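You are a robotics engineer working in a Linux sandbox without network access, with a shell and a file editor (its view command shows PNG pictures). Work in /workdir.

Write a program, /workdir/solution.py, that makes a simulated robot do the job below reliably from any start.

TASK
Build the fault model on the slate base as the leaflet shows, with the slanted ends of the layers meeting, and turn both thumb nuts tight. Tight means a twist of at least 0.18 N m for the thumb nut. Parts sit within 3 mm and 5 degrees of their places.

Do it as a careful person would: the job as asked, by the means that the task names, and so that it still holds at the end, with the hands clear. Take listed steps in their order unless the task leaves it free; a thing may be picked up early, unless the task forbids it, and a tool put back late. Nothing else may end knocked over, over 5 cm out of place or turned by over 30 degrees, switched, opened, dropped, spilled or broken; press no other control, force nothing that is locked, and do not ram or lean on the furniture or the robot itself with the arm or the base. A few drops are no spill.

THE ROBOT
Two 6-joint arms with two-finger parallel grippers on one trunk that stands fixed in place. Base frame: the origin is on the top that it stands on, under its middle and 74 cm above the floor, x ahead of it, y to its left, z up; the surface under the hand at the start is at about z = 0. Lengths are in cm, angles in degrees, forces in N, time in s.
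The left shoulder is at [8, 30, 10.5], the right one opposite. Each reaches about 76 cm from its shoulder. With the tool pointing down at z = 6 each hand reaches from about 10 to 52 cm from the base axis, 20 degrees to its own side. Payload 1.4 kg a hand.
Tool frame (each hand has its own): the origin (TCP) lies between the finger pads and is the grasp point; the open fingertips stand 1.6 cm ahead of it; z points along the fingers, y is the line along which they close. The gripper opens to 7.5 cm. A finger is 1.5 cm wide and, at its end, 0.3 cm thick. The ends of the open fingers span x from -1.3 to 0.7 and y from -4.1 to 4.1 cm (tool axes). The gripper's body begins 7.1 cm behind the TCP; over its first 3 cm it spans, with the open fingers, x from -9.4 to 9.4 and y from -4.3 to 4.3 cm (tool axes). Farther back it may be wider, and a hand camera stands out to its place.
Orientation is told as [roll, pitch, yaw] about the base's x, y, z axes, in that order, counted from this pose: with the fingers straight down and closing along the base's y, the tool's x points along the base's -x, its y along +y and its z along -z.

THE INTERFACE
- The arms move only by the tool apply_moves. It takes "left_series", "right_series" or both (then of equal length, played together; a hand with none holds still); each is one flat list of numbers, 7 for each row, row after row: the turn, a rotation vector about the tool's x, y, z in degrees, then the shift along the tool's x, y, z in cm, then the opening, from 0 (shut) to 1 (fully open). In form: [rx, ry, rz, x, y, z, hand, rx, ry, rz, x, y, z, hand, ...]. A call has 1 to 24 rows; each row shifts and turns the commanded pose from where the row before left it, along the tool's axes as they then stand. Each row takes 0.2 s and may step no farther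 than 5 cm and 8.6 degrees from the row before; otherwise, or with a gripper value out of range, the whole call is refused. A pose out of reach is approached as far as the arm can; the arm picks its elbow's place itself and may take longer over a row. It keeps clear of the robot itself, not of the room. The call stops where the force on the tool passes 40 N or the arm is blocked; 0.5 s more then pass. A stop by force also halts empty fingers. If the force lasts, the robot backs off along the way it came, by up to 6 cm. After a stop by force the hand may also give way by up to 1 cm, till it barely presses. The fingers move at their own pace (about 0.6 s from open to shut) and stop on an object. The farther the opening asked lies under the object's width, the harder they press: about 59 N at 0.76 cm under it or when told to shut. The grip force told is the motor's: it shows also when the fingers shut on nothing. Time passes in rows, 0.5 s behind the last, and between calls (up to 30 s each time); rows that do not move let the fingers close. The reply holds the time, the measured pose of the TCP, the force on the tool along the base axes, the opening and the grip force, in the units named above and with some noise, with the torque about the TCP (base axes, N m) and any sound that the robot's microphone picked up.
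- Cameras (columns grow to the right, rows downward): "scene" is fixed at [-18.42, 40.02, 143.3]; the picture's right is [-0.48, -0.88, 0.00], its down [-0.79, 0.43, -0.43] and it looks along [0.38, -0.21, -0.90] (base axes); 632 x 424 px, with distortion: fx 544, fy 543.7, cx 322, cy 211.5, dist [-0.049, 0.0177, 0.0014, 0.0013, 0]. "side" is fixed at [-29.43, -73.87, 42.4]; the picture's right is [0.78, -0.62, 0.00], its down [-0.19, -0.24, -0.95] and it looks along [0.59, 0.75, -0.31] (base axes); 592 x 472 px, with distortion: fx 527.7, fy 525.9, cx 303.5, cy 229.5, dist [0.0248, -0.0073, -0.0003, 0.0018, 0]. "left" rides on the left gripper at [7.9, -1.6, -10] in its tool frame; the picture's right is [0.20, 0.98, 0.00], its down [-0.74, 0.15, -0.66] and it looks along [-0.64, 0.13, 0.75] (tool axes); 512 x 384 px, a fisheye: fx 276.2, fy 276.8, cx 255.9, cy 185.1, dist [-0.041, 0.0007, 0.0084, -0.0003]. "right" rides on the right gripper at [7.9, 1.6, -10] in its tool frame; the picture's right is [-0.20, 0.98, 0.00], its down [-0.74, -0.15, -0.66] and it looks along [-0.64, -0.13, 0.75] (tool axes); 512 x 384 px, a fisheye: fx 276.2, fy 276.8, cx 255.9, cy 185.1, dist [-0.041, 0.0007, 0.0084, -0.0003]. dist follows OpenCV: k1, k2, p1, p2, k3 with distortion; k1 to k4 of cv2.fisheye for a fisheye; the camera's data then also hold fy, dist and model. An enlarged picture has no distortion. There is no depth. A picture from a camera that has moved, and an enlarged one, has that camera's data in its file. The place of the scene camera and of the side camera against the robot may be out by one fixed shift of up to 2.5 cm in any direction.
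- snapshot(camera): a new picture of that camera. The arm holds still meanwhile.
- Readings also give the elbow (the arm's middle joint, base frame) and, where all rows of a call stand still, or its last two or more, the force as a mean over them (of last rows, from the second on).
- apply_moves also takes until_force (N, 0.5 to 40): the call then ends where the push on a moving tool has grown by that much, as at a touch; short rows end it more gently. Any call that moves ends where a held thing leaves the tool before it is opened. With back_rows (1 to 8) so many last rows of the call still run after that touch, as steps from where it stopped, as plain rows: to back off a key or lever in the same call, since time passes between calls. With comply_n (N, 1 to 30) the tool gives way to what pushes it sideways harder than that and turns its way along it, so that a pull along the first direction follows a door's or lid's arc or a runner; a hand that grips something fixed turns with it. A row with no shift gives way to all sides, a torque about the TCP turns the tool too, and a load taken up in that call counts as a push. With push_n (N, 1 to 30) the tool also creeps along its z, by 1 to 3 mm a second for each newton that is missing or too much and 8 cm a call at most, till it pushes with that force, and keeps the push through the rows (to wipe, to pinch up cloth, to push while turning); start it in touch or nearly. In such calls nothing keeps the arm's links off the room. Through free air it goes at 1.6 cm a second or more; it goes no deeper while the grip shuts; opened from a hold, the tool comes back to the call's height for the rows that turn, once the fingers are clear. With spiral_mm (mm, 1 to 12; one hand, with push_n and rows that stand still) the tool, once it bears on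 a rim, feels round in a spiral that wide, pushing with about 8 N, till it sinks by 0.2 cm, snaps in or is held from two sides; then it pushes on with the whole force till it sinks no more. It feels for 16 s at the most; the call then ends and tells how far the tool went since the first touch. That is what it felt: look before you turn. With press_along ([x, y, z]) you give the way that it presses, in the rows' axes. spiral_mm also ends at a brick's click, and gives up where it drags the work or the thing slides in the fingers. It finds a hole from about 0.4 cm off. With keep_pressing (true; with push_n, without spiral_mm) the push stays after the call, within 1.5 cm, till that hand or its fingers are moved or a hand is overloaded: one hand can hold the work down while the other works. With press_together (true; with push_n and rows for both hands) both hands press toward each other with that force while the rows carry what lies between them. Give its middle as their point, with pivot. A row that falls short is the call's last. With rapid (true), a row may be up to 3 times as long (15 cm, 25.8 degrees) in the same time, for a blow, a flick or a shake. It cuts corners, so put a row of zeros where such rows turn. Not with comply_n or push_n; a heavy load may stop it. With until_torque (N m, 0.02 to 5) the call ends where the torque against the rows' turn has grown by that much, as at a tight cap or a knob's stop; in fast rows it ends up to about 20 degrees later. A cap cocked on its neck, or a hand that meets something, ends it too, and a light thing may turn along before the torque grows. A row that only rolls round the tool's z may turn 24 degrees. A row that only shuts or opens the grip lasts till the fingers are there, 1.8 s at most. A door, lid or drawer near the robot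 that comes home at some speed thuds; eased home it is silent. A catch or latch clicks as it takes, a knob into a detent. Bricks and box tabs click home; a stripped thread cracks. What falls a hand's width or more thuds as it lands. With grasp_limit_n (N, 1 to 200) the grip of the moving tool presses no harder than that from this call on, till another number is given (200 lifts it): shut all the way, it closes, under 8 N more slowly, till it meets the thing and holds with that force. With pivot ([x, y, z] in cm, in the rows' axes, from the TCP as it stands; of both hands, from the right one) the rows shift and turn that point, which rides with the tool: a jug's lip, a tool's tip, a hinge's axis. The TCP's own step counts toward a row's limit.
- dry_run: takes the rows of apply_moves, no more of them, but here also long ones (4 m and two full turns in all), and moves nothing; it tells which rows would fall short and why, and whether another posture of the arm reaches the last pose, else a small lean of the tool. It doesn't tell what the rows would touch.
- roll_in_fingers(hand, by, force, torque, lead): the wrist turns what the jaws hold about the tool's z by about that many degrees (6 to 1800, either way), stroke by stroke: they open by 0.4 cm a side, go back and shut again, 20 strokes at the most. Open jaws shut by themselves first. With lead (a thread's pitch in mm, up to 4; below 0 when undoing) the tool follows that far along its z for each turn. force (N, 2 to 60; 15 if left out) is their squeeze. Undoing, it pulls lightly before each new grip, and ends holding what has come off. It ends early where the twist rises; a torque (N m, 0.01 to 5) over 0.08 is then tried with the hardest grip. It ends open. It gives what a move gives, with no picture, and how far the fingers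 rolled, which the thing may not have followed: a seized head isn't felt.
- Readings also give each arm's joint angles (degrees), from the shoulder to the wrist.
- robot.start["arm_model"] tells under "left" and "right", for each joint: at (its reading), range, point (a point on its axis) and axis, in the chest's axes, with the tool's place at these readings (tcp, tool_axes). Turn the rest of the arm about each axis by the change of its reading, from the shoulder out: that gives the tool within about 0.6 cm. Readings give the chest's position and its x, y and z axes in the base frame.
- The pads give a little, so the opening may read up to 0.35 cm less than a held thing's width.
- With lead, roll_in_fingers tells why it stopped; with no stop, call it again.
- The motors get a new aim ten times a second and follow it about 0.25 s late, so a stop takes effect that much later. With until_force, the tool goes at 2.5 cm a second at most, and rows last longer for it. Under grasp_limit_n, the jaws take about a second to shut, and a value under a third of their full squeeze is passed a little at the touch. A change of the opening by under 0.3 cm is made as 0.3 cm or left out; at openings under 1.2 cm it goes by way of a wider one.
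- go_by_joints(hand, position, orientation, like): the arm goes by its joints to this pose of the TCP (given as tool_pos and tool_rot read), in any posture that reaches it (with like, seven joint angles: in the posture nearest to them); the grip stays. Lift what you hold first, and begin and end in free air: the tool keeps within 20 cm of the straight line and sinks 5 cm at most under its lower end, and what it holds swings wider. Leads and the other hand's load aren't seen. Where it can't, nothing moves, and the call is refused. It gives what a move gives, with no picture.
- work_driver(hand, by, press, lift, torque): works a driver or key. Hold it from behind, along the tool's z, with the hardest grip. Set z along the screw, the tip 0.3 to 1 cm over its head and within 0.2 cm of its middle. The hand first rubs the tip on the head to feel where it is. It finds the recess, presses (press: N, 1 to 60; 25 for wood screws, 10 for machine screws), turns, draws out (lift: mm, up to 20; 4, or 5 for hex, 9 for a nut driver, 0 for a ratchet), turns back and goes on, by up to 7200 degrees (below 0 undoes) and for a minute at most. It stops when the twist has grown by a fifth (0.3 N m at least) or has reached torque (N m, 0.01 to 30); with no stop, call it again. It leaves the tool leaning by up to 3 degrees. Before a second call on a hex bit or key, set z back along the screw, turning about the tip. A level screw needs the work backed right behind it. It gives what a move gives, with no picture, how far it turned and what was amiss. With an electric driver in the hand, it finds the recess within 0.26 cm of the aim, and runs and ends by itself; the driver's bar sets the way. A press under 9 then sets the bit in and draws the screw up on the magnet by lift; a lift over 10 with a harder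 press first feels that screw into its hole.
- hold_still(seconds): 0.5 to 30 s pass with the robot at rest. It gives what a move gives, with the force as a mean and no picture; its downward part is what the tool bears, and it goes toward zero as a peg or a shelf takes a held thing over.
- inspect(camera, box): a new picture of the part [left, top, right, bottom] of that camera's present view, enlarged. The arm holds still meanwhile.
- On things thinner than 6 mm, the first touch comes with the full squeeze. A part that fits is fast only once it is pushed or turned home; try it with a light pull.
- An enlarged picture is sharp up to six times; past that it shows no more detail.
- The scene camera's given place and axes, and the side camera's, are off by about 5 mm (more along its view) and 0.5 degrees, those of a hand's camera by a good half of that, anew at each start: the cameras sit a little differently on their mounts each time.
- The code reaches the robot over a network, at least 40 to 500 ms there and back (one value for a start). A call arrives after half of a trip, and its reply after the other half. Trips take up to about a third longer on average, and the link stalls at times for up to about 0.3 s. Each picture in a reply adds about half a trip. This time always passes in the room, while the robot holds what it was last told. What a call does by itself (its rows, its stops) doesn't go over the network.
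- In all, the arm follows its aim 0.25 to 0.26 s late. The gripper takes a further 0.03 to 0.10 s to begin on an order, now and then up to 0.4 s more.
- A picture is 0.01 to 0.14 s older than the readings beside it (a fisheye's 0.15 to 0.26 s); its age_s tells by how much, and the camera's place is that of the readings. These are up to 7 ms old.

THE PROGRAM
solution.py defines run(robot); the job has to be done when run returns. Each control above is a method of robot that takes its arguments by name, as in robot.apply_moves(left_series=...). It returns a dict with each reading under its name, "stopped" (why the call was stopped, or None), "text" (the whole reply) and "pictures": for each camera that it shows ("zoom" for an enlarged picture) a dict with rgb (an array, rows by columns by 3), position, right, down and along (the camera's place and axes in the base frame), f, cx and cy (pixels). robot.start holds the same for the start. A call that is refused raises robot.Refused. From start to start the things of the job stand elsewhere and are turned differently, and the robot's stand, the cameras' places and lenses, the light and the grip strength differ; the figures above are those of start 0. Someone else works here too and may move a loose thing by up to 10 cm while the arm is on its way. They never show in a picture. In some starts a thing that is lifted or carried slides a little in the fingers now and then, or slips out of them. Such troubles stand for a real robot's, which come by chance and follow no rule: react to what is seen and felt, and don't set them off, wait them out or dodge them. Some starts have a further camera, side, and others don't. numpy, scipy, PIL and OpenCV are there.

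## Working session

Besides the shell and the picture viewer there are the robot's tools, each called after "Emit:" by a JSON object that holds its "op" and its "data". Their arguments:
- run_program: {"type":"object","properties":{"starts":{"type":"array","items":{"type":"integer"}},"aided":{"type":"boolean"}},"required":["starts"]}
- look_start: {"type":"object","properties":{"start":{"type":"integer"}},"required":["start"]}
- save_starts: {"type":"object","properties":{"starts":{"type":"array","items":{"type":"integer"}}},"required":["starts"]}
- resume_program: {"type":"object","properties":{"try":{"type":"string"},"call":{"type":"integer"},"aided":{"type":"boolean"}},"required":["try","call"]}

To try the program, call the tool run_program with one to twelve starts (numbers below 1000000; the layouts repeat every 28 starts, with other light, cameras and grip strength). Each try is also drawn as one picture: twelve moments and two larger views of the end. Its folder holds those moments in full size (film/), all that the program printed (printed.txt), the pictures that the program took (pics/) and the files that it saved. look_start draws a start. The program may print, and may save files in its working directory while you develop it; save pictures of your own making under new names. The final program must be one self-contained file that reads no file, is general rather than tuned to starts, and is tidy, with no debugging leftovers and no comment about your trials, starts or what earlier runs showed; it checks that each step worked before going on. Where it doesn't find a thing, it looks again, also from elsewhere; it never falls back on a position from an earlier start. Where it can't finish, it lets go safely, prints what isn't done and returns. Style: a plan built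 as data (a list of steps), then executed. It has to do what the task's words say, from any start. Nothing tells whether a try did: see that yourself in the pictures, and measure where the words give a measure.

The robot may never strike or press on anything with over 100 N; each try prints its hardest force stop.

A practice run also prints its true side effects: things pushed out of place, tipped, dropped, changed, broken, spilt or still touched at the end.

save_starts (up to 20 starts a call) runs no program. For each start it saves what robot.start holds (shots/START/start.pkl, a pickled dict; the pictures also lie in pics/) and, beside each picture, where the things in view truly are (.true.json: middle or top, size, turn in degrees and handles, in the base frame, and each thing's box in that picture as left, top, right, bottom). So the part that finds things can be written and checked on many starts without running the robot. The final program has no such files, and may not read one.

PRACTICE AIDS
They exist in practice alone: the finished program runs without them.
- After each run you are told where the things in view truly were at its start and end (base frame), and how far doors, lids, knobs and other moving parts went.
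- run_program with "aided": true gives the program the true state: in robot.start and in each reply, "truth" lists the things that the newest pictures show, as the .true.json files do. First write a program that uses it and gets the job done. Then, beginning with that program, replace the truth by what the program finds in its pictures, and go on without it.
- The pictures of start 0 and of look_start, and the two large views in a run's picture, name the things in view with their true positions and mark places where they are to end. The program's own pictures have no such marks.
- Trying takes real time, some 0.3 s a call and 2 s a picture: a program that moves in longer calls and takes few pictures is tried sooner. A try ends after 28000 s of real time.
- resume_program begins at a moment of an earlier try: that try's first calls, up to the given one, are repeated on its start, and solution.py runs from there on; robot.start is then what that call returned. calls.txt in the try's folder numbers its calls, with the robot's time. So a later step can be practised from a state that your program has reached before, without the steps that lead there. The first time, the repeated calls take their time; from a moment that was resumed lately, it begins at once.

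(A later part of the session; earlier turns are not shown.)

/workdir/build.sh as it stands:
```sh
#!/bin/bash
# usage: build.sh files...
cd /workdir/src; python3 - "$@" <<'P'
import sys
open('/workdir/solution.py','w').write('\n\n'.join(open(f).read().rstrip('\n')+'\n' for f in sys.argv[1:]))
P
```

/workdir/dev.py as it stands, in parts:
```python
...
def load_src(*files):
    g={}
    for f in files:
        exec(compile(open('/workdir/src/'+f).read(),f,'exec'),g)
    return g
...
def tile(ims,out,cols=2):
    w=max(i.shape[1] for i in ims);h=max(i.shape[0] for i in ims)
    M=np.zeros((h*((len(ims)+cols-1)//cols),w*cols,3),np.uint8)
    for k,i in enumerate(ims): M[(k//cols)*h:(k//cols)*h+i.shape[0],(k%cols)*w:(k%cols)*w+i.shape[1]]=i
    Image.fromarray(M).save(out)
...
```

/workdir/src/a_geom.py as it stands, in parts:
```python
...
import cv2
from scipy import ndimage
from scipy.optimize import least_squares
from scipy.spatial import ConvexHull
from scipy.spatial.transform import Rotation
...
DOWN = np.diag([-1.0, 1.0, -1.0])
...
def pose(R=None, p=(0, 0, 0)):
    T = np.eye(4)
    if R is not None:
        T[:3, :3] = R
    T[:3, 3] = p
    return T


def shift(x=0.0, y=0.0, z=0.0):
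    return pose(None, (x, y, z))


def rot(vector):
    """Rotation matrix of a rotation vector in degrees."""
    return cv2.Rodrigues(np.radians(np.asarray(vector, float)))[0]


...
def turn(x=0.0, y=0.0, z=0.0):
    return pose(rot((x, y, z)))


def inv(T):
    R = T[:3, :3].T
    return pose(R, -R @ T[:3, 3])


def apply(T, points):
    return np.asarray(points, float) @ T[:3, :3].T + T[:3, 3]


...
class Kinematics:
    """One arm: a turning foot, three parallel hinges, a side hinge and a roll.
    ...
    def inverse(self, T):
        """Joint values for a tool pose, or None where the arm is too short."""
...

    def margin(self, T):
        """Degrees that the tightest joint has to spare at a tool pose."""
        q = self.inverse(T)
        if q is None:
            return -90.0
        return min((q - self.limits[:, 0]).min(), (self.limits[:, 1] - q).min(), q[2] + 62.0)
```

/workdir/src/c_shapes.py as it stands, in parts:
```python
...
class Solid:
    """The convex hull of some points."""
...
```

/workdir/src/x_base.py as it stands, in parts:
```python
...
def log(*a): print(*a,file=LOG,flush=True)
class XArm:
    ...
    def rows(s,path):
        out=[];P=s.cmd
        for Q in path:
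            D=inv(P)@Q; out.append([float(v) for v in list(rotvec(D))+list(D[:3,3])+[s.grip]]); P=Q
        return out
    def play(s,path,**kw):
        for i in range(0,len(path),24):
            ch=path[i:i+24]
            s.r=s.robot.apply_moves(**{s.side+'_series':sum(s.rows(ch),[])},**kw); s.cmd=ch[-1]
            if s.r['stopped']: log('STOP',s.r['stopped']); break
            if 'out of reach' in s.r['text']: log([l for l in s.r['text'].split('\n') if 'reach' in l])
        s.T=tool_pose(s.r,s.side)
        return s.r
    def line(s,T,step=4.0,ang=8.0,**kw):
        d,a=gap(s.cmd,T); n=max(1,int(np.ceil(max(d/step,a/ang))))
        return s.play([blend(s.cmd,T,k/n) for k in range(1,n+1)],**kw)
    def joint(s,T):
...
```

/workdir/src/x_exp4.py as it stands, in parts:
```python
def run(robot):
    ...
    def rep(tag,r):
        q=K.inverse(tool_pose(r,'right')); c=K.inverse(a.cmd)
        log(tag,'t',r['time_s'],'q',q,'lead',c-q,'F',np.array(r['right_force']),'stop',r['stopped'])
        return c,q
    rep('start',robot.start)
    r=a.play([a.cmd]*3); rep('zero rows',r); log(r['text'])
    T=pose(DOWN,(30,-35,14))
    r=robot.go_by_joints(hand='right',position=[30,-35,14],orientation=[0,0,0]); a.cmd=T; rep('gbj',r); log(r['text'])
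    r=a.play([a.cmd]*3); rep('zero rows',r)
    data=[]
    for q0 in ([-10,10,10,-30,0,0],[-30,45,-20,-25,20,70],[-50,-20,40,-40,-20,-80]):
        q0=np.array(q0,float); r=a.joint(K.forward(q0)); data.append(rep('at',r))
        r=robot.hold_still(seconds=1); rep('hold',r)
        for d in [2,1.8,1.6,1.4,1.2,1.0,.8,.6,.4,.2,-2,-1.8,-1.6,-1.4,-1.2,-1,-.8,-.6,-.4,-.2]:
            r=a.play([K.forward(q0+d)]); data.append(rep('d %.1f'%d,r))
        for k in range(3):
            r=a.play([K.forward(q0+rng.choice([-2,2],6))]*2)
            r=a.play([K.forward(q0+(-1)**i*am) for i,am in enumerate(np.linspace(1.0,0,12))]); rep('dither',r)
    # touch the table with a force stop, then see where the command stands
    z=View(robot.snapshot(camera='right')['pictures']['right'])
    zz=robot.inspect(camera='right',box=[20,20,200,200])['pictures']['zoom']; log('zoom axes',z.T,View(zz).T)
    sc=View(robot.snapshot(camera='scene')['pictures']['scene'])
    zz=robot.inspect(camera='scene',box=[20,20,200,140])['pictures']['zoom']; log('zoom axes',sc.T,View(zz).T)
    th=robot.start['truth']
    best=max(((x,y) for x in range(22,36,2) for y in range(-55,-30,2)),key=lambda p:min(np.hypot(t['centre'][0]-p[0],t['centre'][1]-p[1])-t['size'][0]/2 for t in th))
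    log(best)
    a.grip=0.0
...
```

```bash
cd /workdir && cat runs/008_start1/log.txt | cut -c1-200
```

```text
start t 0.0 q [  0.51   4.42  10.19 -13.51   0.31  -0.41] lead [0. 0. 0. 0. 0. 0.] F [0.2 0.2 0.4] stop None
zero rows t 1.2 q [  0.51   4.42  10.19 -13.51   0.31  -0.41] lead [0. 0. 0. 0. 0. 0.] F [ 0.2  0.1 -0.7] stop None
time_s: 1.2
left_tool_pos: [39.75, 29.62, 12.41]
left_tool_rot: [-0.2, 0.7, -0.1]
left_force: [-0.1, -0.5, -0.4]
left_mean force: [0.09, -0.09, -0.04]
left_wrist_torque: [0.03, -0.02, 0.02]
left_opening: 7.49
left_gripper_force: 0.1
left_joint angles: [0.5, 25.3, 0.0, 73.8, 81.5, 89.8, 0.4]
left_elbow: [19.29, 29.91, 34.41]
right_tool_pos: [30.39, -29.66, 12.51]
right_tool_rot: [0.3, 1.1, 0.1]
right_force: [0.2, 0.1, -0.7]
right_mean force: [0.16, -0.03, -0.2]
right_wrist_torque: [-0.01, 0.0, -0.02]
right_opening: 7.49
right_gripper_force: 0.1
right_joint angles: [0.5, 4.4, 0.0, 100.1, 76.5, 89.7, 0.4]
right_elbow: [9.99, -30.0, 36.8]
right joints allow a turn about the tool's z of: [120.0, -120.0]
chest position: [-0.0, 0.0, 10.5]
chest axes: [[1.0, 0.0, 0.0], [0.0, 1.0, 0.0], [0.0, 0.0, 1.0]]
gbj t 2.3 q [ -9.69   4.02   7.6  -11.12  -0.08   9.69] lead [-0.29 -0.45 -0.09  0.04  0.08  0.29] F [0.8 0.  0.3] stop None
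time_s: 2.3
left_tool_pos: [39.75, 29.56, 12.4]
left_tool_rot: [-0.2, 0.7, -0.2]
left_force: [-1.3, 0.0, 0.6]
left_wrist_torque: [0.0, 0.02, 0.0]
left_opening: 7.49
left_gripper_force: 0.0
left_joint angles: [0.6, 25.4, 0.0, 73.8, 81.5, 89.7, 0.4]
left_elbow: [19.29, 29.91, 34.41]
right_tool_pos: [30.03, -34.88, 13.79]
right_tool_rot: [0.0, 0.5, 0.0]
right_force: [0.8, 0.0, 0.3]
right_wrist_torque: [-0.03, -0.04, -0.04]
right_opening: 7.49
right_gripper_force: 0.0
right_joint angles: [-9.7, 4.0, 0.0, 97.7, 78.8, 90.1, -9.7]
right_elbow: [9.8, -30.61, 36.79]
chest position: [-0.0, 0.0, 10.5]
chest axes: [[1.0, 0.0, 0.0], [0.0, 1.0, 0.0], [0.0, 0.0, 1.0]]
zero rows t 3.6 q [ -9.73   3.98   7.58 -11.18  -0.17   9.63] lead [-0.25 -0.4  -0.07  0.1   0.17  0.35] F [-0.5 -0.8 -0.6] stop None
at t 4.7 q [ -9.86   9.33   9.94 -29.37  -0.11  -0.04] lead [-0.14  0.67  0.06 -0.63  0.11  0.04] F [ 0.  -0.6  1.2] stop None
hold t 6.3 q [ -9.9    9.26   9.98 -29.43   0.     0.  ] lead [-0.1   0.74  0.02 -0.57 -0.   -0.  ] F [-1.3 -0.5  0.6] stop None
d 2.0 t 7.2 q [ -8.27  11.38  12.03 -28.26   1.84   1.66] lead [ 0.27  0.62 -0.03  0.26  0.16  0.34] F [0.7 0.  2.1] stop None
d 1.8 t 8.1 q [ -8.34  11.42  12.05 -28.12   1.74   1.73] lead [ 0.14  0.38 -0.25 -0.08  0.06  0.07] F [0.8 0.5 0.6] stop None
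d 1.6 t 9.0 q [ -8.22  11.39  11.72 -28.17   1.45   1.72] lead [-0.18  0.21 -0.12 -0.23  0.15 -0.12] F [1.5 0.1 0.5] stop None
d 1.4 t 9.9 q [ -8.53  11.53  11.61 -28.3    1.35   1.63] lead [-0.07 -0.13 -0.21 -0.3   0.05 -0.23] F [-0.1 -0.2 -0.1] stop None
d 1.2 t 10.8 q [ -8.63  11.29  11.55 -28.51   1.35   1.52] lead [-0.17 -0.09 -0.35 -0.29 -0.15 -0.32] F [-0.4  0.2 -1.2] stop None
d 1.0 t 11.6 q [ -9.09  11.22  11.17 -28.56   1.25   1.38] lead [ 0.09 -0.22 -0.17 -0.44 -0.25 -0.38] F [-0.5  0.9 -0.3] stop None
d 0.8 t 12.5 q [ -9.13  11.03  11.13 -28.84   1.13   1.12] lead [-0.07 -0.23 -0.33 -0.36 -0.33 -0.32] F [-0.4  0.6 -0.1] stop None
d 0.6 t 13.4 q [ -9.45  10.8   10.88 -29.07   0.72   0.95] lead [ 0.05 -0.2  -0.28 -0.33 -0.12 -0.35] F [ 3.2  0.4 -0.4] stop None
d 0.4 t 14.2 q [ -9.64  10.78  10.44 -29.22   0.5    0.73] lead [ 0.04 -0.38 -0.04 -0.38 -0.1  -0.33] F [-1.3  0.9 -0.9] stop None
d 0.2 t 15.1 q [ -9.78  10.62  10.27 -29.39   0.4    0.68] lead [-0.02 -0.42 -0.07 -0.41 -0.2  -0.48] F [ 0.3  0.  -0.1] stop None
d -2.0 t 16.0 q [-12.04   8.74   8.1  -31.5   -1.52  -1.61] lead [ 0.04 -0.74 -0.1  -0.5  -0.48 -0.39] F [-1.5  0.3 -0.8] stop None
d -1.8 t 16.8 q [-11.89   8.47   8.09 -31.72  -1.55  -1.65] lead [ 0.09 -0.27  0.11 -0.08 -0.25 -0.15] F [ 1.5 -0.1  0.4] stop None
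d -1.6 t 17.7 q [-11.81   8.4    8.48 -31.74  -1.53  -1.63] lead [ 0.21 -0.   -0.08  0.14 -0.07  0.03] F [0.2 0.4 0.8] stop None
d -1.4 t 18.6 q [-11.62   8.4    9.06 -31.83  -1.49  -1.53] lead [ 0.22  0.2  -0.46  0.43  0.09  0.13] F [ 1.1 -0.2  0.9] stop None
d -1.2 t 19.5 q [-11.49   8.59   8.98 -31.54  -1.29  -1.18] lead [ 0.29  0.21 -0.18  0.34  0.09 -0.02] F [-1.7 -0.7 -1.6] stop None
d -1.0 t 20.4 q [-11.33   8.78   9.03 -31.    -1.    -0.85] lead [ 0.33  0.22 -0.03 -0.   -0.   -0.15] F [-1.4 -0.5 -0.8] stop None
d -0.8 t 21.3 q [-10.87   8.79   9.08 -30.96  -0.93  -1.  ] lead [0.07 0.41 0.12 0.16 0.13 0.2 ] F [ 0.5 -0.4  0.3] stop None
d -0.6 t 22.2 q [-10.67   8.96   9.41 -30.96  -0.9   -0.91] lead [ 0.07  0.44 -0.01  0.36  0.3   0.31] F [-0.3  1.2  0.2] stop None
d -0.4 t 23.1 q [-10.46   9.23   9.59 -30.61  -0.75  -0.73] lead [0.06 0.37 0.01 0.21 0.35 0.33] F [0.4 0.7 0.8] stop None
d -0.2 t 24.0 q [-10.14   9.43   9.84 -30.47  -0.59  -0.45] lead [-0.06  0.37 -0.04  0.27  0.39  0.25] F [-0.5 -0.6  0.4] stop None
dither t 28.1 q [ -9.99   9.83   9.99 -29.92   0.02   0.09] lead [-0.01  0.17  0.01 -0.08 -0.02 -0.09] F [-3.3  0.7 -1.7] stop None
dither t 32.2 q [-10.11  10.22  10.01 -30.13   0.04   0.2 ] lead [ 0.11 -0.22 -0.01  0.13 -0.04 -0.2 ] F [1.2 0.6 0.1] stop None
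dither t 36.4 q [-10.01   9.74  10.28 -30.02  -0.02  -0.09] lead [ 0.01  0.26 -0.28  0.02  0.02  0.09] F [-2.4  0.3 -1.2] stop None
at t 38.5 q [-29.09  42.39 -20.91 -19.06  22.51  68.5 ] lead [-0.91  2.61  0.91 -5.94 -2.51  1.5 ] F [-6.1  6.7  7.7] stop None
hold t 40.1 q [-29.09  42.54 -21.18 -18.8   22.45  68.55] lead [-0.91  2.46  1.18 -6.2  -2.45  1.45] F [-3.5  4.1  7.7] stop None
d 2.0 t 41.0 q [-28.68  42.7  -21.13 -18.24  22.67  70.64] lead [ 0.68  4.3   3.13 -4.76 -0.67  1.36] F [-5.4  1.6 14.1] stop None
d 1.8 t 41.9 q [-28.62  42.42 -20.7  -18.62  22.42  70.84] lead [ 0.42  4.38  2.5  -4.58 -0.62  0.96] F [-2.   1.2 15.1] stop None
d 1.6 t 42.8 q [-28.72  42.59 -20.93 -18.42  22.36  70.88] lead [ 0.32  4.01  2.53 -4.98 -0.76  0.72] F [-4.3  3.4 13.2] stop None
d 1.4 t 43.7 q [-28.83  42.33 -20.63 -18.66  22.3   70.81] lead [ 0.23  4.07  2.03 -4.94 -0.9   0.59] F [-2.   1.2 14.1] stop None
d 1.2 t 44.6 q [-28.9   42.3  -20.57 -18.76  22.26  70.85] lead [ 0.1   3.9   1.77 -5.04 -1.06  0.35] F [-2.6  1.5 12.6] stop None
d 1.0 t 45.4 q [-28.92  42.18 -20.45 -18.98  22.24  70.5 ] lead [-0.08  3.82  1.45 -5.02 -1.24  0.5 ] F [-1.8  1.3 12.5] stop None
d 0.8 t 46.3 q [-28.96  42.41 -20.81 -18.67  22.22  70.4 ] lead [-0.24  3.39  1.61 -5.53 -1.42  0.4 ] F [-3.9  2.6 10.9] stop None
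d 0.6 t 47.2 q [-28.98  42.37 -20.78 -18.66  22.22  70.43] lead [-0.42  3.23  1.38 -5.74 -1.62  0.17] F [-2.9  4.7  9.6] stop None
d 0.4 t 48.1 q [-29.04  42.56 -21.15 -18.5   22.32  69.93] lead [-0.56  2.84  1.55 -6.1  -1.92  0.47] F [-1.6  1.3 12.2] stop None
d 0.2 t 48.9 q [-29.08  42.61 -21.26 -18.44  22.36  69.68] lead [-0.72  2.59  1.46 -6.36 -2.16  0.52] F [-2.3  4.  10.4] stop None
d -2.0 t 49.8 q [-31.99  42.72 -22.18 -25.15  18.75  68.19] lead [-0.01  0.28  0.18 -1.85 -0.75 -0.19] F [-4.2  2.4 -0.6] stop None
d -1.8 t 50.7 q [-31.87  42.9  -22.29 -26.44  18.48  68.16] lead [ 0.07  0.3   0.49 -0.36 -0.28  0.04] F [ 3.3 -1.8  0. ] stop None
d -1.6 t 51.5 q [-31.8   43.04 -22.01 -26.48  18.51  68.39] lead [ 0.2   0.36  0.41 -0.12 -0.11  0.01] F [ 2.3 -1.7  0.9] stop None
d -1.4 t 52.4 q [-31.69  43.06 -21.85 -26.56  18.34  68.51] lead [0.29 0.54 0.45 0.16 0.26 0.09] F [-3.1  0.8  1.5] stop None
d -1.2 t 53.3 q [-31.69  43.01 -21.78 -26.61  18.43  68.5 ] lead [0.49 0.79 0.58 0.41 0.37 0.3 ] F [ 0.  -0.6  2.4] stop None
d -1.0 t 54.2 q [-31.66  43.01 -21.71 -26.53  18.37  68.9 ] lead [0.66 0.99 0.71 0.53 0.63 0.1 ] F [-1.7 -0.4  1.6] stop None
d -0.8 t 55.1 q [-31.53  42.95 -21.56 -26.67  18.02  68.94] lead [0.73 1.25 0.76 0.87 1.18 0.26] F [-1.9 -0.7  5.3] stop None
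d -0.6 t 55.9 q [-31.41  42.92 -21.5  -26.61  17.73  69.23] lead [0.81 1.48 0.9  1.01 1.67 0.17] F [-1.7 -1.3  4.6] stop None
d -0.4 t 56.8 q [-31.44  43.16 -21.95 -26.09  17.83  69.64] lead [ 1.04  1.44  1.55  0.69  1.77 -0.04] F [ 0.3 -1.9  4.9] stop None
d -0.2 t 57.7 q [-31.38  43.13 -21.85 -26.18  17.72  69.76] lead [1.18 1.67 1.65 0.98 2.08 0.04] F [-1.5 -3.   6.3] stop None
dither t 61.8 q [-30.94  43.08 -21.82 -25.59  17.37  70.16] lead [ 0.94  1.92  1.82  0.59  2.63 -0.16] F [ 1.4 -4.3  7.7] stop None
dither t 65.9 q [-29.88  42.53 -21.08 -23.6   20.85  69.93] lead [-0.12  2.47  1.08 -1.4  -0.85  0.07] F [-0.1  0.8  7.9] stop None
dither t 70.1 q [-30.06  42.5  -21.1  -23.7   20.9   69.87] lead [ 0.06  2.5   1.1  -1.3  -0.9   0.13] F [ 1.5 -2.6  7.2] stop None
at t 75.3 q [-50.05 -20.16  39.21 -38.98 -19.5  -79.71] lead [ 0.05  0.16  0.79 -1.02 -0.5  -0.29] F [-0.2 -2.1  0.3] stop None
hold t 77.0 q [-50.15 -20.37  39.69 -39.16 -19.62 -79.71] lead [ 0.15  0.37  0.31 -0.84 -0.38 -0.29] F [ 0.8 -0.4  1.3] stop None
d 2.0 t 78.0 q [-48.54 -18.5   41.36 -37.18 -18.04 -77.91] lead [ 0.54  0.5   0.64 -0.82  0.04 -0.09] F [-1.5  0.6 -1. ] stop None
d 1.8 t 78.9 q [-48.7  -18.7   41.4  -37.43 -17.97 -77.83] lead [ 0.5   0.5   0.4  -0.77 -0.23 -0.37] F [-0.2  0.3 -0.3] stop None
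d 1.6 t 79.9 q [-48.84 -18.73  41.24 -37.61 -18.15 -77.91] lead [ 0.44  0.33  0.36 -0.79 -0.25 -0.49] F [ 2.6 -0.8  0.3] stop None
d 1.4 t 80.8 q [-48.92 -18.69  41.13 -37.84 -18.27 -78.18] lead [ 0.32  0.09  0.27 -0.76 -0.33 -0.42] F [ 1.8 -1.6  0.8] stop None
d 1.2 t 81.6 q [-49.06 -18.69  41.06 -38.08 -18.38 -78.38] lead [ 0.26 -0.11  0.14 -0.72 -0.42 -0.42] F [0.6 0.6 0.5] stop None
d 1.0 t 82.5 q [-49.21 -19.14  41.07 -38.42 -18.6  -78.39] lead [ 0.21  0.14 -0.07 -0.58 -0.4  -0.61] F [ 0.9  0.1 -0.4] stop None
d 0.8 t 83.4 q [-49.74 -19.47  40.85 -38.74 -18.66 -78.6 ] lead [ 0.54  0.27 -0.05 -0.46 -0.54 -0.6 ] F [ 1.4 -1.2  1. ] stop None
d 0.6 t 84.4 q [-49.67 -19.49  40.61 -38.83 -19.1  -78.81] lead [ 0.27  0.09 -0.01 -0.57 -0.3  -0.59] F [ 0.1  0.8 -0.7] stop None
d 0.4 t 85.3 q [-49.93 -19.56  40.38 -39.19 -19.14 -78.79] lead [ 0.33 -0.04  0.02 -0.41 -0.46 -0.81] F [-0.5  0.6 -0.2] stop None
d 0.2 t 86.2 q [-50.2  -19.69  40.19 -39.22 -19.29 -79.41] lead [ 0.4  -0.11  0.01 -0.58 -0.51 -0.39] F [-0.1  0.3 -0.9] stop None
```

```bash
cd /workdir && python3 - <<'P'
s=open('src/x_exp4.py').read()
a=s.index("    for q0 in ("); b=s.index("    # touch the table")
s=s[:a]+'''    for P in (pose(rot((0,0,70))@DOWN,(38,-25,17))@turn(y=-30),pose(rot((0,0,-30))@DOWN,(40,-52,8))@turn(y=-20)):
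        if K.margin(P)<3: P=pose(rot((0,0,90))@DOWN,(36,-26,18))@turn(y=-30)
        a.line(a.cmd)
        a.joint(pose(DOWN,(28,-35,16)))
        r=a.joint(P); rep('at',r)
        for k in range(8):
            r=robot.hold_still(seconds=0.5); log('hold',r['time_s'],np.array(r['right_tool_pos'])-P[:3,3],r['right_tool_rot'],r['left_tool_pos'],r['left_tool_rot'])
        for k in range(4):
            r=a.play([P]); log('zero',r['time_s'],np.array(r['right_tool_pos'])-P[:3,3],r['right_tool_rot'])
        for d in ((0,0,2),(0,0,-2),(2,0,0),(-2,0,0),(0,2,0),(0,-2,0),(0,0,2),(0,0,2)):
            if K.margin(shift(*d)@P)<0: continue
            a.play([shift(*d)@P]); r=a.play([shift(*np.array(d)*t)@P for t in (.75,.5,.25,0)]); rep(str(d),r); log('     ',np.array(r['right_tool_pos'])-P[:3,3])
            r=robot.hold_still(seconds=1); log('     ',np.array(r['right_tool_pos'])-P[:3,3])
        for k in range(6):
            miss=P[:3,3]-np.array(r['right_tool_pos'])
            r=a.play([shift(*miss)@a.cmd]); log('settle',np.array(r['right_tool_pos'])-P[:3,3])
'''+s[b:]
s=s.replace("pose(rot((0,0,70))@DOWN,(38,-25,17))@turn(y=-30)","pose(rot((0,0,90))@DOWN,(36,-30,18))@turn(y=-30)")
open('src/x_exp4.py','w').write(s)
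P
./build.sh a_geom.py b_cam.py x_base.py x_exp4.py; python3 - <<'P'
import sys; sys.path.insert(0,'/workdir')
from dev import *
g=load_src('a_geom.py'); globals().update(g)
st=pickle.load(open('/workdir/shots/1/start.pkl','rb'))
K=Kinematics(st['arm_model']['right'],np.array(st['chest position']))
for P in (pose(rot((0,0,90))@DOWN,(36,-30,18))@turn(y=-30),pose(rot((0,0,-30))@DOWN,(40,-52,8))@turn(y=-20),pose(DOWN,(28,-35,16))): print(K.margin(P),K.inverse(P))
P
```

```text
-5.578255889763018 [-8.54  9.47 -8.14  3.58 29.63 99.84]
38.75933486840955 [-33.02  20.83  -0.04 -40.76   1.03   2.84]
4.6351592561390795 [-10.72  -0.34   6.97  -6.64  -0.    10.72]
```

```bash
cd /workdir && sed -i 's/pose(rot((0,0,90))@DOWN,(36,-30,18))@turn(y=-30),/pose(rot((0,0,90))@DOWN,(36,-15,18))@turn(y=-30),/' src/x_exp4.py && python3 - <<'P'
import sys; sys.path.insert(0,'/workdir')
from dev import *
g=load_src('a_geom.py'); globals().update(g)
st=pickle.load(open('/workdir/shots/1/start.pkl','rb'))
K=Kinematics(st['arm_model']['right'],np.array(st['chest position']))
for P in (pose(rot((0,0,60))@DOWN,(36,-35,18))@turn(y=-30),): print(K.margin(P),K.inverse(P))
P
sed -i 's/pose(rot((0,0,90))@DOWN,(36,-15,18))@turn(y=-30),/pose(rot((0,0,60))@DOWN,(36,-35,18))@turn(y=-30),/' src/x_exp4.py; ./build.sh a_geom.py b_cam.py x_base.py x_exp4.py
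```

```text
7.076363457923694 [-17.79   3.35  -1.24  -9.08  29.25  75.97]
```

Emit:
{"op": "run_program", "data": {"starts": [1], "aided": true}}

```text
start 1: the program crashed; ended at 135 s after 114 calls; force stops 0; side effects: none; picture: runs/009_start1/film.png
truly, at the start (base frame, cm): slate base middle [39.1, -17.5, 6.7], turned -90.0 degrees; pink layer middle [19.0, -14.1, 1.2], turned 122.0 degrees; red layer middle [18.9, -28.4, 0.8], turned -164.0 degrees; black layer middle [43.7, 25.3, 0.7], turned 101.0 degrees; blue layer middle [24.0, -39.1, 0.8], turned -104.0 degrees; cream layer middle [22.5, 10.1, 1.0], turned -150.0 degrees; green layer middle [22.7, -68.9, 0.7], turned -65.0 degrees; red layer middle [20.4, -56.1, 0.8], turned -69.0 degrees; black layer middle [26.9, 21.8, 0.7], turned 74.0 degrees; blue layer middle [53.6, -50.2, 0.8], turned -108.0 degrees; cream layer middle [52.2, 11.8, 1.0], turned -116.0 degrees; yellow layer middle [40.3, -43.7, 1.2], turned -140.0 degrees; green layer middle [41.9, 8.7, 0.7], turned 106.0 degrees; thumb nut middle [11.5, 11.4, 0.7], turned -3.0 degrees; thumb nut middle [10.1, -6.8, 0.7], turned 109.0 degrees; leaflet middle [62.3, -19.9, 13.3], turned -79.0 degrees
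truly, at the end (base frame, cm): slate base middle [39.1, -17.5, 6.7], turned -90.0 degrees; pink layer middle [19.0, -14.1, 1.2], turned 122.0 degrees; red layer middle [18.9, -28.4, 0.8], turned -164.0 degrees; black layer middle [43.7, 25.3, 0.7], turned 101.0 degrees; blue layer middle [24.0, -39.1, 0.8], turned -104.0 degrees; cream layer middle [22.5, 10.1, 1.0], turned -150.0 degrees; green layer middle [22.7, -68.9, 0.7], turned -65.0 degrees; red layer middle [20.4, -56.1, 0.8], turned -69.0 degrees; black layer middle [26.9, 21.8, 0.7], turned 74.0 degrees; blue layer middle [53.6, -50.2, 0.8], turned -108.0 degrees; cream layer middle [52.2, 11.8, 1.0], turned -116.0 degrees; yellow layer middle [40.3, -43.7, 1.2], turned -140.0 degrees; green layer middle [41.9, 8.7, 0.7], turned 106.0 degrees; thumb nut middle [11.5, 11.4, 0.7], turned -3.0 degrees; thumb nut middle [10.1, -6.8, 0.7], turned 109.0 degrees; plaster spine middle [26.5, 60.6, 3.0], turned -85.0 degrees
Traceback (most recent call last):
  File "solution.py", line 307, in run
    r=a.line(shift(z=18)@a.cmd); rep('too high',r); log(r['text'])
                                 ~~~^^^^^^^^^^^^^^
  File "solution.py", line 264, in rep
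    log(tag,'t',r['time_s'],'q',q,'lead',c-q,'F',np.array(r['right_force']),'stop',r['stopped'])
                                         ~^~
TypeError: unsupported operand type(s) for -: 'NoneType' and 'float'
```

```bash
cd /workdir && tail -n +42 runs/009_start1/log.txt | grep -v '^left_\|^chest\|elbow\|gripper_force\|opening'| cut -c1-200
```

```text
zero rows t 3.6 q [ -9.73   3.98   7.58 -11.18  -0.17   9.63] lead [-0.25 -0.4  -0.07  0.1   0.17  0.35] F [-0.5 -0.8 -0.6] stop None
at t 7.8 q [-17.57   2.87  -0.59  -9.18  29.17  75.55] lead [-0.22  0.48 -0.65  0.1   0.09  0.42] F [ 0.1 -1.   0.3] stop None
hold 9.0 [-0.13  0.26 -0.04] [0.1, -29.9, 60.0] [39.77, 29.62, 12.41] [-0.2, 0.7, -0.1]
hold 10.1 [-0.13  0.26 -0.04] [0.1, -29.9, 60.0] [39.77, 29.62, 12.41] [-0.2, 0.7, -0.1]
hold 11.3 [-0.13  0.26 -0.04] [0.1, -29.9, 60.0] [39.77, 29.62, 12.41] [-0.2, 0.7, -0.1]
hold 12.4 [-0.13  0.26 -0.04] [0.1, -29.9, 60.0] [39.77, 29.62, 12.41] [-0.2, 0.7, -0.1]
hold 13.6 [-0.13  0.26 -0.04] [0.1, -29.9, 60.0] [39.77, 29.62, 12.41] [-0.2, 0.7, -0.1]
hold 14.8 [-0.13  0.26 -0.04] [0.1, -29.9, 60.0] [39.77, 29.62, 12.41] [-0.2, 0.7, -0.1]
hold 15.9 [-0.13  0.26 -0.04] [0.1, -29.9, 60.0] [39.77, 29.62, 12.41] [-0.2, 0.7, -0.1]
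hold 17.1 [-0.13  0.26 -0.04] [0.1, -29.9, 60.0] [39.77, 29.62, 12.41] [-0.2, 0.7, -0.1]
zero 18.0 [-0.13  0.26 -0.04] [0.1, -29.9, 60.0]
zero 18.8 [-0.13  0.26 -0.04] [0.1, -29.9, 60.0]
zero 19.7 [-0.13  0.26 -0.04] [0.1, -29.9, 60.0]
zero 20.6 [-0.13  0.26 -0.04] [0.1, -29.9, 60.0]
(0, 0, 2) t 22.9 q [-17.56   3.65  -1.51  -8.84  29.11  75.73] lead [-0.23 -0.3   0.27 -0.23  0.15  0.25] F [1.3 0.  0.5] stop None
      [ 0.02  0.08 -0.04]
      [ 0.02  0.07 -0.03]
(0, 0, -2) t 27.0 q [-17.67   3.38  -1.35  -9.2   29.11  75.85] lead [-0.12 -0.03  0.11  0.13  0.15  0.12] F [-1.1  0.3 -0.1] stop None
      [0.08 0.   0.03]
      [0.08 0.   0.03]
(2, 0, 0) t 31.2 q [-17.76   3.76  -1.41  -9.24  29.17  75.89] lead [-0.03 -0.4   0.17  0.16  0.09  0.08] F [ 0.6 -0.3  1.3] stop None
      [ 0.16 -0.06 -0.12]
      [ 0.16 -0.06 -0.12]
(-2, 0, 0) t 35.2 q [-18.04   2.87  -0.64  -9.09  29.18  76.15] lead [ 0.25  0.48 -0.6   0.01  0.08 -0.18] F [-0.9  0.2 -0.3] stop None
      [-0.26 -0.08 -0.05]
      [-0.23 -0.1  -0.1 ]
(0, 2, 0) t 39.5 q [-17.64   3.09  -1.06  -9.16  28.91  75.68] lead [-0.15  0.26 -0.18  0.08  0.35  0.29] F [-1.   0.3 -1. ] stop None
      [-0.09  0.01  0.02]
      [-0.09  0.01  0.02]
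(0, -2, 0) t 43.5 q [-17.79   4.06  -1.89  -8.78  29.23  75.97] lead [-0.   -0.71  0.65 -0.3   0.02  0.  ] F [ 0.5 -0.6  0.1] stop None
      [ 0.17 -0.06 -0.06]
      [ 0.17 -0.06 -0.06]
(0, 0, 2) t 47.6 q [-17.79   3.65  -1.32  -9.11  29.29  75.8 ] lead [ 0.   -0.29  0.09  0.04 -0.04  0.17] F [ 2.  -1.5  0.5] stop None
      [ 0.07 -0.01 -0.1 ]
      [ 0.07  0.03 -0.1 ]
(0, 0, 2) t 51.6 q [-17.87   3.65  -1.52  -8.77  29.33  75.94] lead [ 0.08 -0.3   0.28 -0.3  -0.07  0.04] F [ 3.6 -1.   1.8] stop None
      [ 0.   -0.02 -0.02]
      [-0.01  0.   -0.05]
settle [-0.01  0.03 -0.05]
settle [-0.01  0.03 -0.04]
settle [-0.04  0.   -0.04]
settle [-0.01  0.05 -0.02]
settle [ 0.04 -0.06  0.13]
settle [0.03 0.01 0.11]
at t 63.9 q [-32.59  20.39   0.21 -40.28   0.91   2.82] lead [-0.43  0.44 -0.26 -0.48  0.12  0.02] F [-2.1  0.5  0.6] stop None
hold 65.0 [-0.17  0.28  0.17] [-0.1, -19.7, -29.8] [39.76, 29.6, 12.4] [-0.2, 0.7, -0.1]
hold 66.2 [-0.17  0.28  0.17] [-0.1, -19.7, -29.8] [39.76, 29.6, 12.4] [-0.2, 0.7, -0.1]
hold 67.3 [-0.17  0.28  0.17] [-0.1, -19.7, -29.8] [39.76, 29.6, 12.4] [-0.2, 0.7, -0.1]
hold 68.5 [-0.17  0.28  0.17] [-0.1, -19.7, -29.8] [39.76, 29.6, 12.4] [-0.2, 0.7, -0.1]
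hold 69.7 [-0.17  0.28  0.17] [-0.1, -19.7, -29.8] [39.76, 29.6, 12.4] [-0.2, 0.7, -0.1]
hold 70.9 [-0.17  0.28  0.17] [-0.1, -19.7, -29.8] [39.76, 29.6, 12.4] [-0.2, 0.7, -0.1]
hold 72.0 [-0.17  0.28  0.17] [-0.1, -19.7, -29.8] [39.76, 29.6, 12.4] [-0.2, 0.7, -0.1]
hold 73.2 [-0.17  0.28  0.17] [-0.1, -19.7, -29.8] [39.76, 29.6, 12.4] [-0.2, 0.7, -0.1]
zero 74.3 [-0.17  0.28  0.17] [-0.1, -19.7, -29.8]
zero 75.2 [-0.17  0.28  0.17] [-0.1, -19.7, -29.8]
zero 76.0 [-0.17  0.28  0.17] [-0.1, -19.7, -29.8]
zero 77.0 [-0.17  0.28  0.17] [-0.1, -19.7, -29.8]
(0, 0, 2) t 79.4 q [-32.88  20.6   -0.5  -40.28   0.93   2.79] lead [-0.14  0.23  0.46 -0.48  0.11  0.04] F [ 0.7 -0.5  0.4] stop None
      [0.06 0.05 0.35]
      [0.05 0.05 0.34]
(0, 0, -2) t 83.4 q [-33.05  21.37   0.21 -40.96   0.98   2.78] lead [ 0.03 -0.54 -0.26  0.2   0.05  0.06] F [-0.1  0.2 -0.8] stop None
      [-0.07  0.01 -0.48]
      [-0.07  0.01 -0.47]
(2, 0, 0) t 87.6 q [-32.98  21.29  -0.39 -40.38   0.83   2.62] lead [-0.05 -0.46  0.34 -0.38  0.21  0.22] F [0.8 0.5 0.3] stop None
      [-0.02  0.   -0.16]
      [-0.02  0.01 -0.16]
(-2, 0, 0) t 91.6 q [-33.06  20.29   0.62 -41.07   1.16   2.87] lead [ 0.04  0.54 -0.66  0.31 -0.12 -0.03] F [ 0.6 -0.7  1. ] stop None
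      [-0.13  0.09  0.05]
      [-0.13  0.09  0.04]
(0, 2, 0) t 95.6 q [-32.79  20.56   0.21 -40.76   0.72   2.53] lead [-0.23  0.27 -0.25  0.    0.31  0.31] F [-2.2  1.4 -0.6] stop None
      [-0.04  0.14  0.05]
      [0.06 0.11 0.09]
(0, -2, 0) t 99.7 q [-33.2   21.68  -0.73 -40.41   1.27   3.02] lead [ 0.18 -0.86  0.69 -0.35 -0.24 -0.18] F [ 0.8 -1.4  0.9] stop None
      [ 0.08 -0.14 -0.25]
      [ 0.08 -0.14 -0.26]
(0, 0, 2) t 103.8 q [-33.11  21.04  -0.33 -40.58   1.22   2.83] lead [ 0.08 -0.21  0.29 -0.18 -0.19  0.01] F [0.7 0.2 1.5] stop None
      [ 0.04 -0.03 -0.01]
      [0.06 0.   0.01]
(0, 0, 2) t 107.8 q [-32.98  21.09  -0.76 -40.19   1.21   2.81] lead [-0.04 -0.26  0.72 -0.57 -0.18  0.03] F [ 1.1 -0.8  0.6] stop None
      [0.12 0.02 0.15]
      [0.12 0.01 0.15]
settle [-0.05  0.01 -0.13]
settle [-0.04  0.04 -0.15]
settle [-0.12 -0.05 -0.1 ]
settle [ 0.03 -0.04  0.17]
settle [0.08 0.02 0.2 ]
settle [-0.01  0.01 -0.03]
zoom axes [[  0.66   0.33   0.68  31.46]
 [  0.75  -0.37  -0.54 -45.3 ]
 [  0.07   0.87  -0.49  14.87]
 [  0.     0.     0.     1.  ]] [[  0.66   0.33   0.68  31.46]
 [  0.75  -0.37  -0.54 -45.3 ]
 [  0.07   0.87  -0.49  14.87]
 [  0.     0.     0.     1.  ]]
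zoom axes [[  0.1   -0.97   0.21   0.98]
 [ -0.99  -0.1    0.02 -28.5 ]
 [ -0.    -0.21  -0.98 116.51]
 [  0.     0.     0.     1.  ]] [[  0.1   -0.97   0.21   0.98]
 [ -0.99  -0.1    0.02 -28.5 ]
 [ -0.    -0.21  -0.98 116.51]
 [  0.     0.     0.     1.  ]]
(32, -55)
above t 118.4 q [-39.47  28.05  -4.04 -24.38   0.18  39.37] lead [ 0.04  0.4   0.04 -0.07 -0.18  0.07] F [1.5 0.  0.8] stop None
z 4.5 [32.01, -54.93, 4.79] [0.2, -0.5, 0.8]
z 4.0 [32.03, -54.92, 4.31] [0.7, 0.6, 0.5]
z 3.5 [32.05, -54.96, 3.79] [0.1, -0.5, 0.5]
z 3.0 [32.08, -54.98, 3.24] [0.0, 0.0, 0.5]
z 2.5 [32.09, -54.99, 2.74] [0.3, -0.1, 0.6]
z 2.0 [32.07, -55.03, 2.26] [0.3, 0.4, 1.5]
z 1.5 [32.18, -54.98, 1.8] [2.4, -2.2, 0.6]
z 1.0 [32.1, -55.02, 1.67] [1.1, 1.0, 2.7]
z 0.5 [32.12, -55.01, 1.63] [-0.2, -0.7, 7.2]
above t 127.3 q [-39.48  29.32  -4.25 -24.3    0.15  39.38] lead [ 0.05 -0.87  0.25 -0.15 -0.15  0.06] F [ 2.8 -1.1  0.3] stop None
STOP stopped in row 6 (right hand): the force on the tool changed by as much as was asked; the commanded pose now lies on the row's line, as far along as the tool got
touch t 130.4 q [-39.23  29.88   1.56 -31.46   0.14  39.23] lead [-0.2   4.27  4.7  -8.96 -0.14  0.2 ] F [ 0.3  0.4 -0.1] stop stopped in row 6 (right hand): the force on the tool changed by as much a
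time_s: 130.4
right_tool_pos: [31.98, -54.75, 1.69]
right_tool_rot: [0.1, -0.1, 0.0]
right_force: [0.3, 0.4, -0.1]
right_wrist_torque: [0.01, 0.02, 0.02]
right_joint angles: [-39.2, 29.9, 0.0, 91.6, 58.6, 89.9, -39.3]
right joints allow a turn about the tool's z of: [160.0, -80.0]
stopped in row 6 (right hand): the force on the tool changed by as much as was asked; the commanded pose now lies on the row's line, as far along as the tool got
zero rows t 131.7 q [-39.21  29.94   1.51 -31.39   0.08  39.21] lead [-0.02 -0.06  0.06 -0.07  0.06  0.02] F [-1.6  1.3 -1.4] stop None
[31.97, -54.75, 1.68] [-1.6, 1.3, -1.4]
up t 132.7 q [-39.17  27.66  -7.69 -19.56   0.18  39.17] lead [-0.06 -0.47 -0.61  0.66 -0.04  0.06] F [ 1.1  0.1 -1.7] stop None
[ 31.98 -54.75   7.69] [31.99, -54.69, 7.14]
down t 133.6 q [-39.23  27.78  -4.9  -23.31   0.1   39.13] lead [-0.   -0.01  0.32  0.11  0.04  0.1 ] F [ 0.8 -0.6  0.8] stop None
[ 31.98 -54.75   5.69] [32.13, -54.88, 5.8]
['right hand out of reach, approached as far as the arm can: row 3 (row 3: joint 4 at its end (1 is at the shoulder); short by 1.4 cm and 0.0 degrees)']
```

```bash
cd /workdir && python3 - <<'P'
import sys; sys.path.insert(0,'/workdir')
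from dev import *
fs=sorted(glob.glob('/workdir/runs/005_start2/pics/*.png'))+sorted(glob.glob('/workdir/runs/006_start19/pics/*.png'))
print([os.path.basename(f) for f in fs])
ims=[cv2.resize(np.array(Image.open(f).convert('RGB')),(256,200)) for f in fs]
tile(ims,'/tmp/m.png',6)
P
```

```text
['000_left.png', '000_right.png', '000_scene.png', '000_side.png', '000_left.png', '000_right.png', '000_scene.png', '000_side.png', '004_zoom.png', '006_zoom.png', '009_zoom.png', '013_zoom.png', '015_right.png', '016_zoom.png', '017_zoom.png', '019_right.png', '020_zoom.png', '021_zoom.png', '024_right.png', '025_zoom.png', '026_zoom.png', '028_zoom.png']
```

View /tmp/m.png

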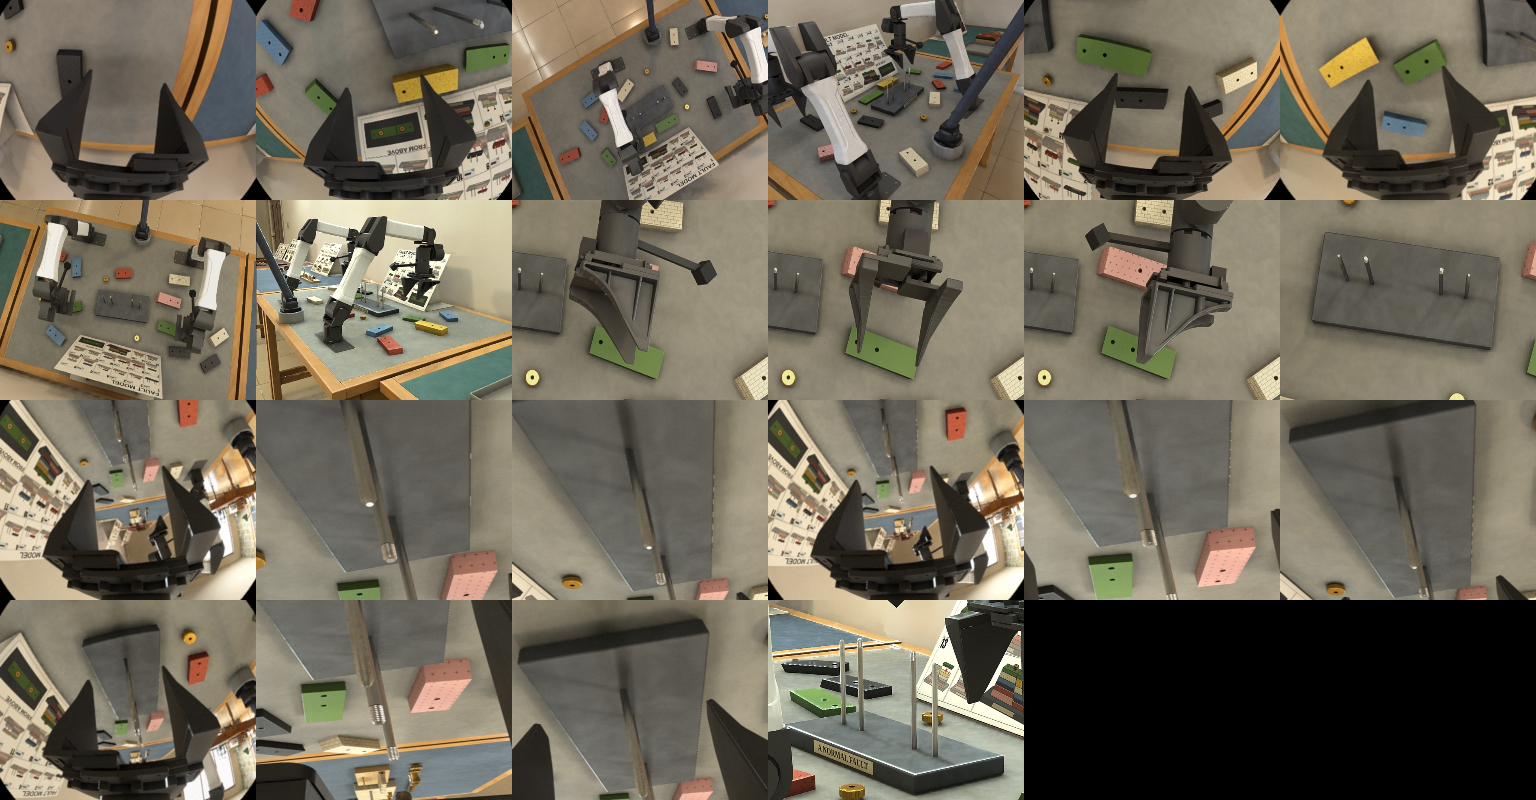

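```bash
cd /workdir && cat > src/e_room.py <<'P'
# ---------------------------------------------------------------- the robot's shape

FULL_OPENING = 7.5
FINGER_REACH, FINGER_HALF = 1.6, 0.65
CAMERA = np.array([7.9, 1.6, -10.0])
POLE = box((-14, 3), (-6, 6), (0, 90))


class Balls:
    """A body made of balls, given as rows of x, y, z and radius."""

    def __init__(self, rows):
        self.centres, self.radii = rows[:, :3], rows[:, 3]

    def height(self, points):
        return (cdist(points, self.centres) - self.radii).min(1)

    def hides(self, eye, points, grow=0.0):
        rays = points - eye
        length = np.linalg.norm(rays, axis=1, keepdims=True)
        along = rays / length @ (self.centres - eye).T
        nearest = np.clip(along, 0, length)
        beside = ((self.centres - eye) ** 2).sum(1) - 2 * along * nearest + nearest ** 2
        return (beside < (self.radii + grow) ** 2).any(1)


def chain(a, b, n):
    return np.linspace(np.array(a, float), np.array(b, float), n)


def moved(T, balls):
    return np.c_[apply(T, balls[:, :3]), balls[:, 3]]


def hand_balls(opening):
    """Balls in the tool's frame that cover the fingers, body, motor and camera."""
    y = opening / 2
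    finger = np.vstack([chain((0.35, y + 0.2, 1.3, 0.3), (0.0, y + 1.1, -6.0, 1.3), 7),
                        chain((-0.5, y + 0.2, 1.3, 0.3), (-4.0, y + 0.9, -5.0, 1.3), 6),
                        chain((-6.3, y + 1.0, -6.4, 1.3), (-8.5, y + 1.0, -6.8, 1.3), 2)])
    body = [(x, v, -8.3, 1.4) for x in np.linspace(-8.4, -0.3, 6) for v in (-3.2, -1.6, 0, 1.6, 3.2)]
    rest = [(-4.4, 0, -11.5, 3.3), (-4.4, 0, -15, 3.6), (-8, 0, -10.5, 2), (8.3, 1.6, -10.6, 1.8),
            (8.3, -1.6, -10.6, 1.8)]
    return np.vstack([finger, finger * (1, -1, 1, 1), body, rest, chain((0, 0, -12, 1.2), (6, 0, -11.2, 1.6), 4)])


def hand_solids(opening):
    """The fingers and the gripper's body, as they block the hand camera's view."""
    outline = ((0.6, 1.6, 0.3), (-0.7, 1.6, 0.3), (0.9, -7, 2.3), (-6.6, -7, 2.3))
    fingers = [Solid([(x, side * (opening / 2 + t), z) for x, z, thick in outline for t in (0, thick)])
               for side in (-1, 1)]
    return fingers + [box((-9.4, 0.9), (-4.5, 4.5), (-20, -6.0))]


def link_balls(kin, q):
    """Balls along the upper arm, forearm and wrist."""
    frames = kin.frames(q)
    shoulder, elbow, bend, wrist = (apply(frames[i], kin.points[i]) for i in range(1, 5))
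    knuckle = apply(frames[2], kin.points[2] + (6, 0, 6))
    return np.vstack([chain((*shoulder, 5.5), (*elbow, 5.5), 5), chain((*knuckle, 5), (*bend, 4.5), 5),
                      [(*wrist, 5.5)]])


def foot_solids(kin):
    x, y = kin.foot[:2]
    return [box((x - 4, x + 4), (y - 10.3, y + 10.3), (0, 1.2)), box((x - 5, x + 5), (y - 5, y + 5), (0, 13))]


def clearance(balls, obstacles):
    """How far each ball keeps off the obstacles, which are pairs of a body and its pose."""
    least = np.full(len(balls), 99.0)
    for body, T in obstacles:
        least = np.minimum(least, body.height(apply(inv(T), balls[:, :3])))
    return least - balls[:, 3]
P
sed -i 's/^from scipy.optimize import least_squares$//; s/^from scipy.spatial import ConvexHull$/from scipy.spatial import ConvexHull\nfrom scipy.spatial.distance import cdist/' src/a_geom.py && python3 - <<'P'
s=open('/workdir/src/a_geom.py').read().replace("from scipy import ndimage\n\n","from scipy import ndimage\n")
a=s.index("    def margin(self, T):")
s=s[:a]+'''    def margin(self, q):
        """Degrees that the tightest joint has to spare; a nearly stretched elbow counts as tight."""
        if q is None:
            return -90.0
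        return min((q - self.limits[:, 0]).min(), (self.limits[:, 1] - q).min(), q[2] + 62.0)
'''
open('/workdir/src/a_geom.py','w').write(s)
P
cat > /tmp/nut.py <<'P'
import sys; sys.path.insert(0,'/workdir')
from dev import *
g=load_src('a_geom.py','b_cam.py'); globals().update(g)
ims=[]
for s in range(28):
    for c in('left','right'):
        f=f'/workdir/shots/{s}/pics/000_{c}'
        for t in json.load(open(f+'.true.json'))['things']:
            if t['name']=='thumb nut':
                b=t['box']; cx,cy=(b[0]+b[2])//2,(b[1]+b[3])//2
                if b[2]-b[0]>24 and 30<cx<480 and 30<cy<350:
                    ims.append(cv2.resize(np.array(Image.open(f+'.png').convert('RGB'))[cy-30:cy+30,cx-30:cx+30],(240,240),interpolation=cv2.INTER_CUBIC))
tile(ims[:10],'/tmp/m.png',5); print(len(ims))
P
python3 /tmp/nut.py; python3 - <<'P'
import sys; sys.path.insert(0,'/workdir')
from dev import *
g=load_src('a_geom.py','b_cam.py'); globals().update(g)
st=pickle.load(open('/workdir/shots/1/start.pkl','rb'))
K=Kinematics(st['arm_model']['right'],np.array(st['chest position']))
print(K.points,K.home,K.wrist)
P
```

```text
[[  6.   -30.     6.41]
 [  8.   -30.    10.5 ]
 [  8.01 -30.    36.9 ]
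 [ 32.5  -30.    42.9 ]
 [ 32.49 -30.    35.51]
 [ 32.49 -30.    35.51]] [[ -1.     0.     0.    28.1 ]
 [  0.     1.     0.   -30.  ]
 [  0.     0.    -1.    18.87]
 [  0.     0.     0.     1.  ]] [ -4.4    0.   -16.63]Traceback (most recent call last):
  File "/tmp/nut.py", line 10, in <module>
    b=t['box']; cx,cy=(b[0]+b[2])//2,(b[1]+b[3])//2
      ~^^^^^^^
KeyError: 'box'
```

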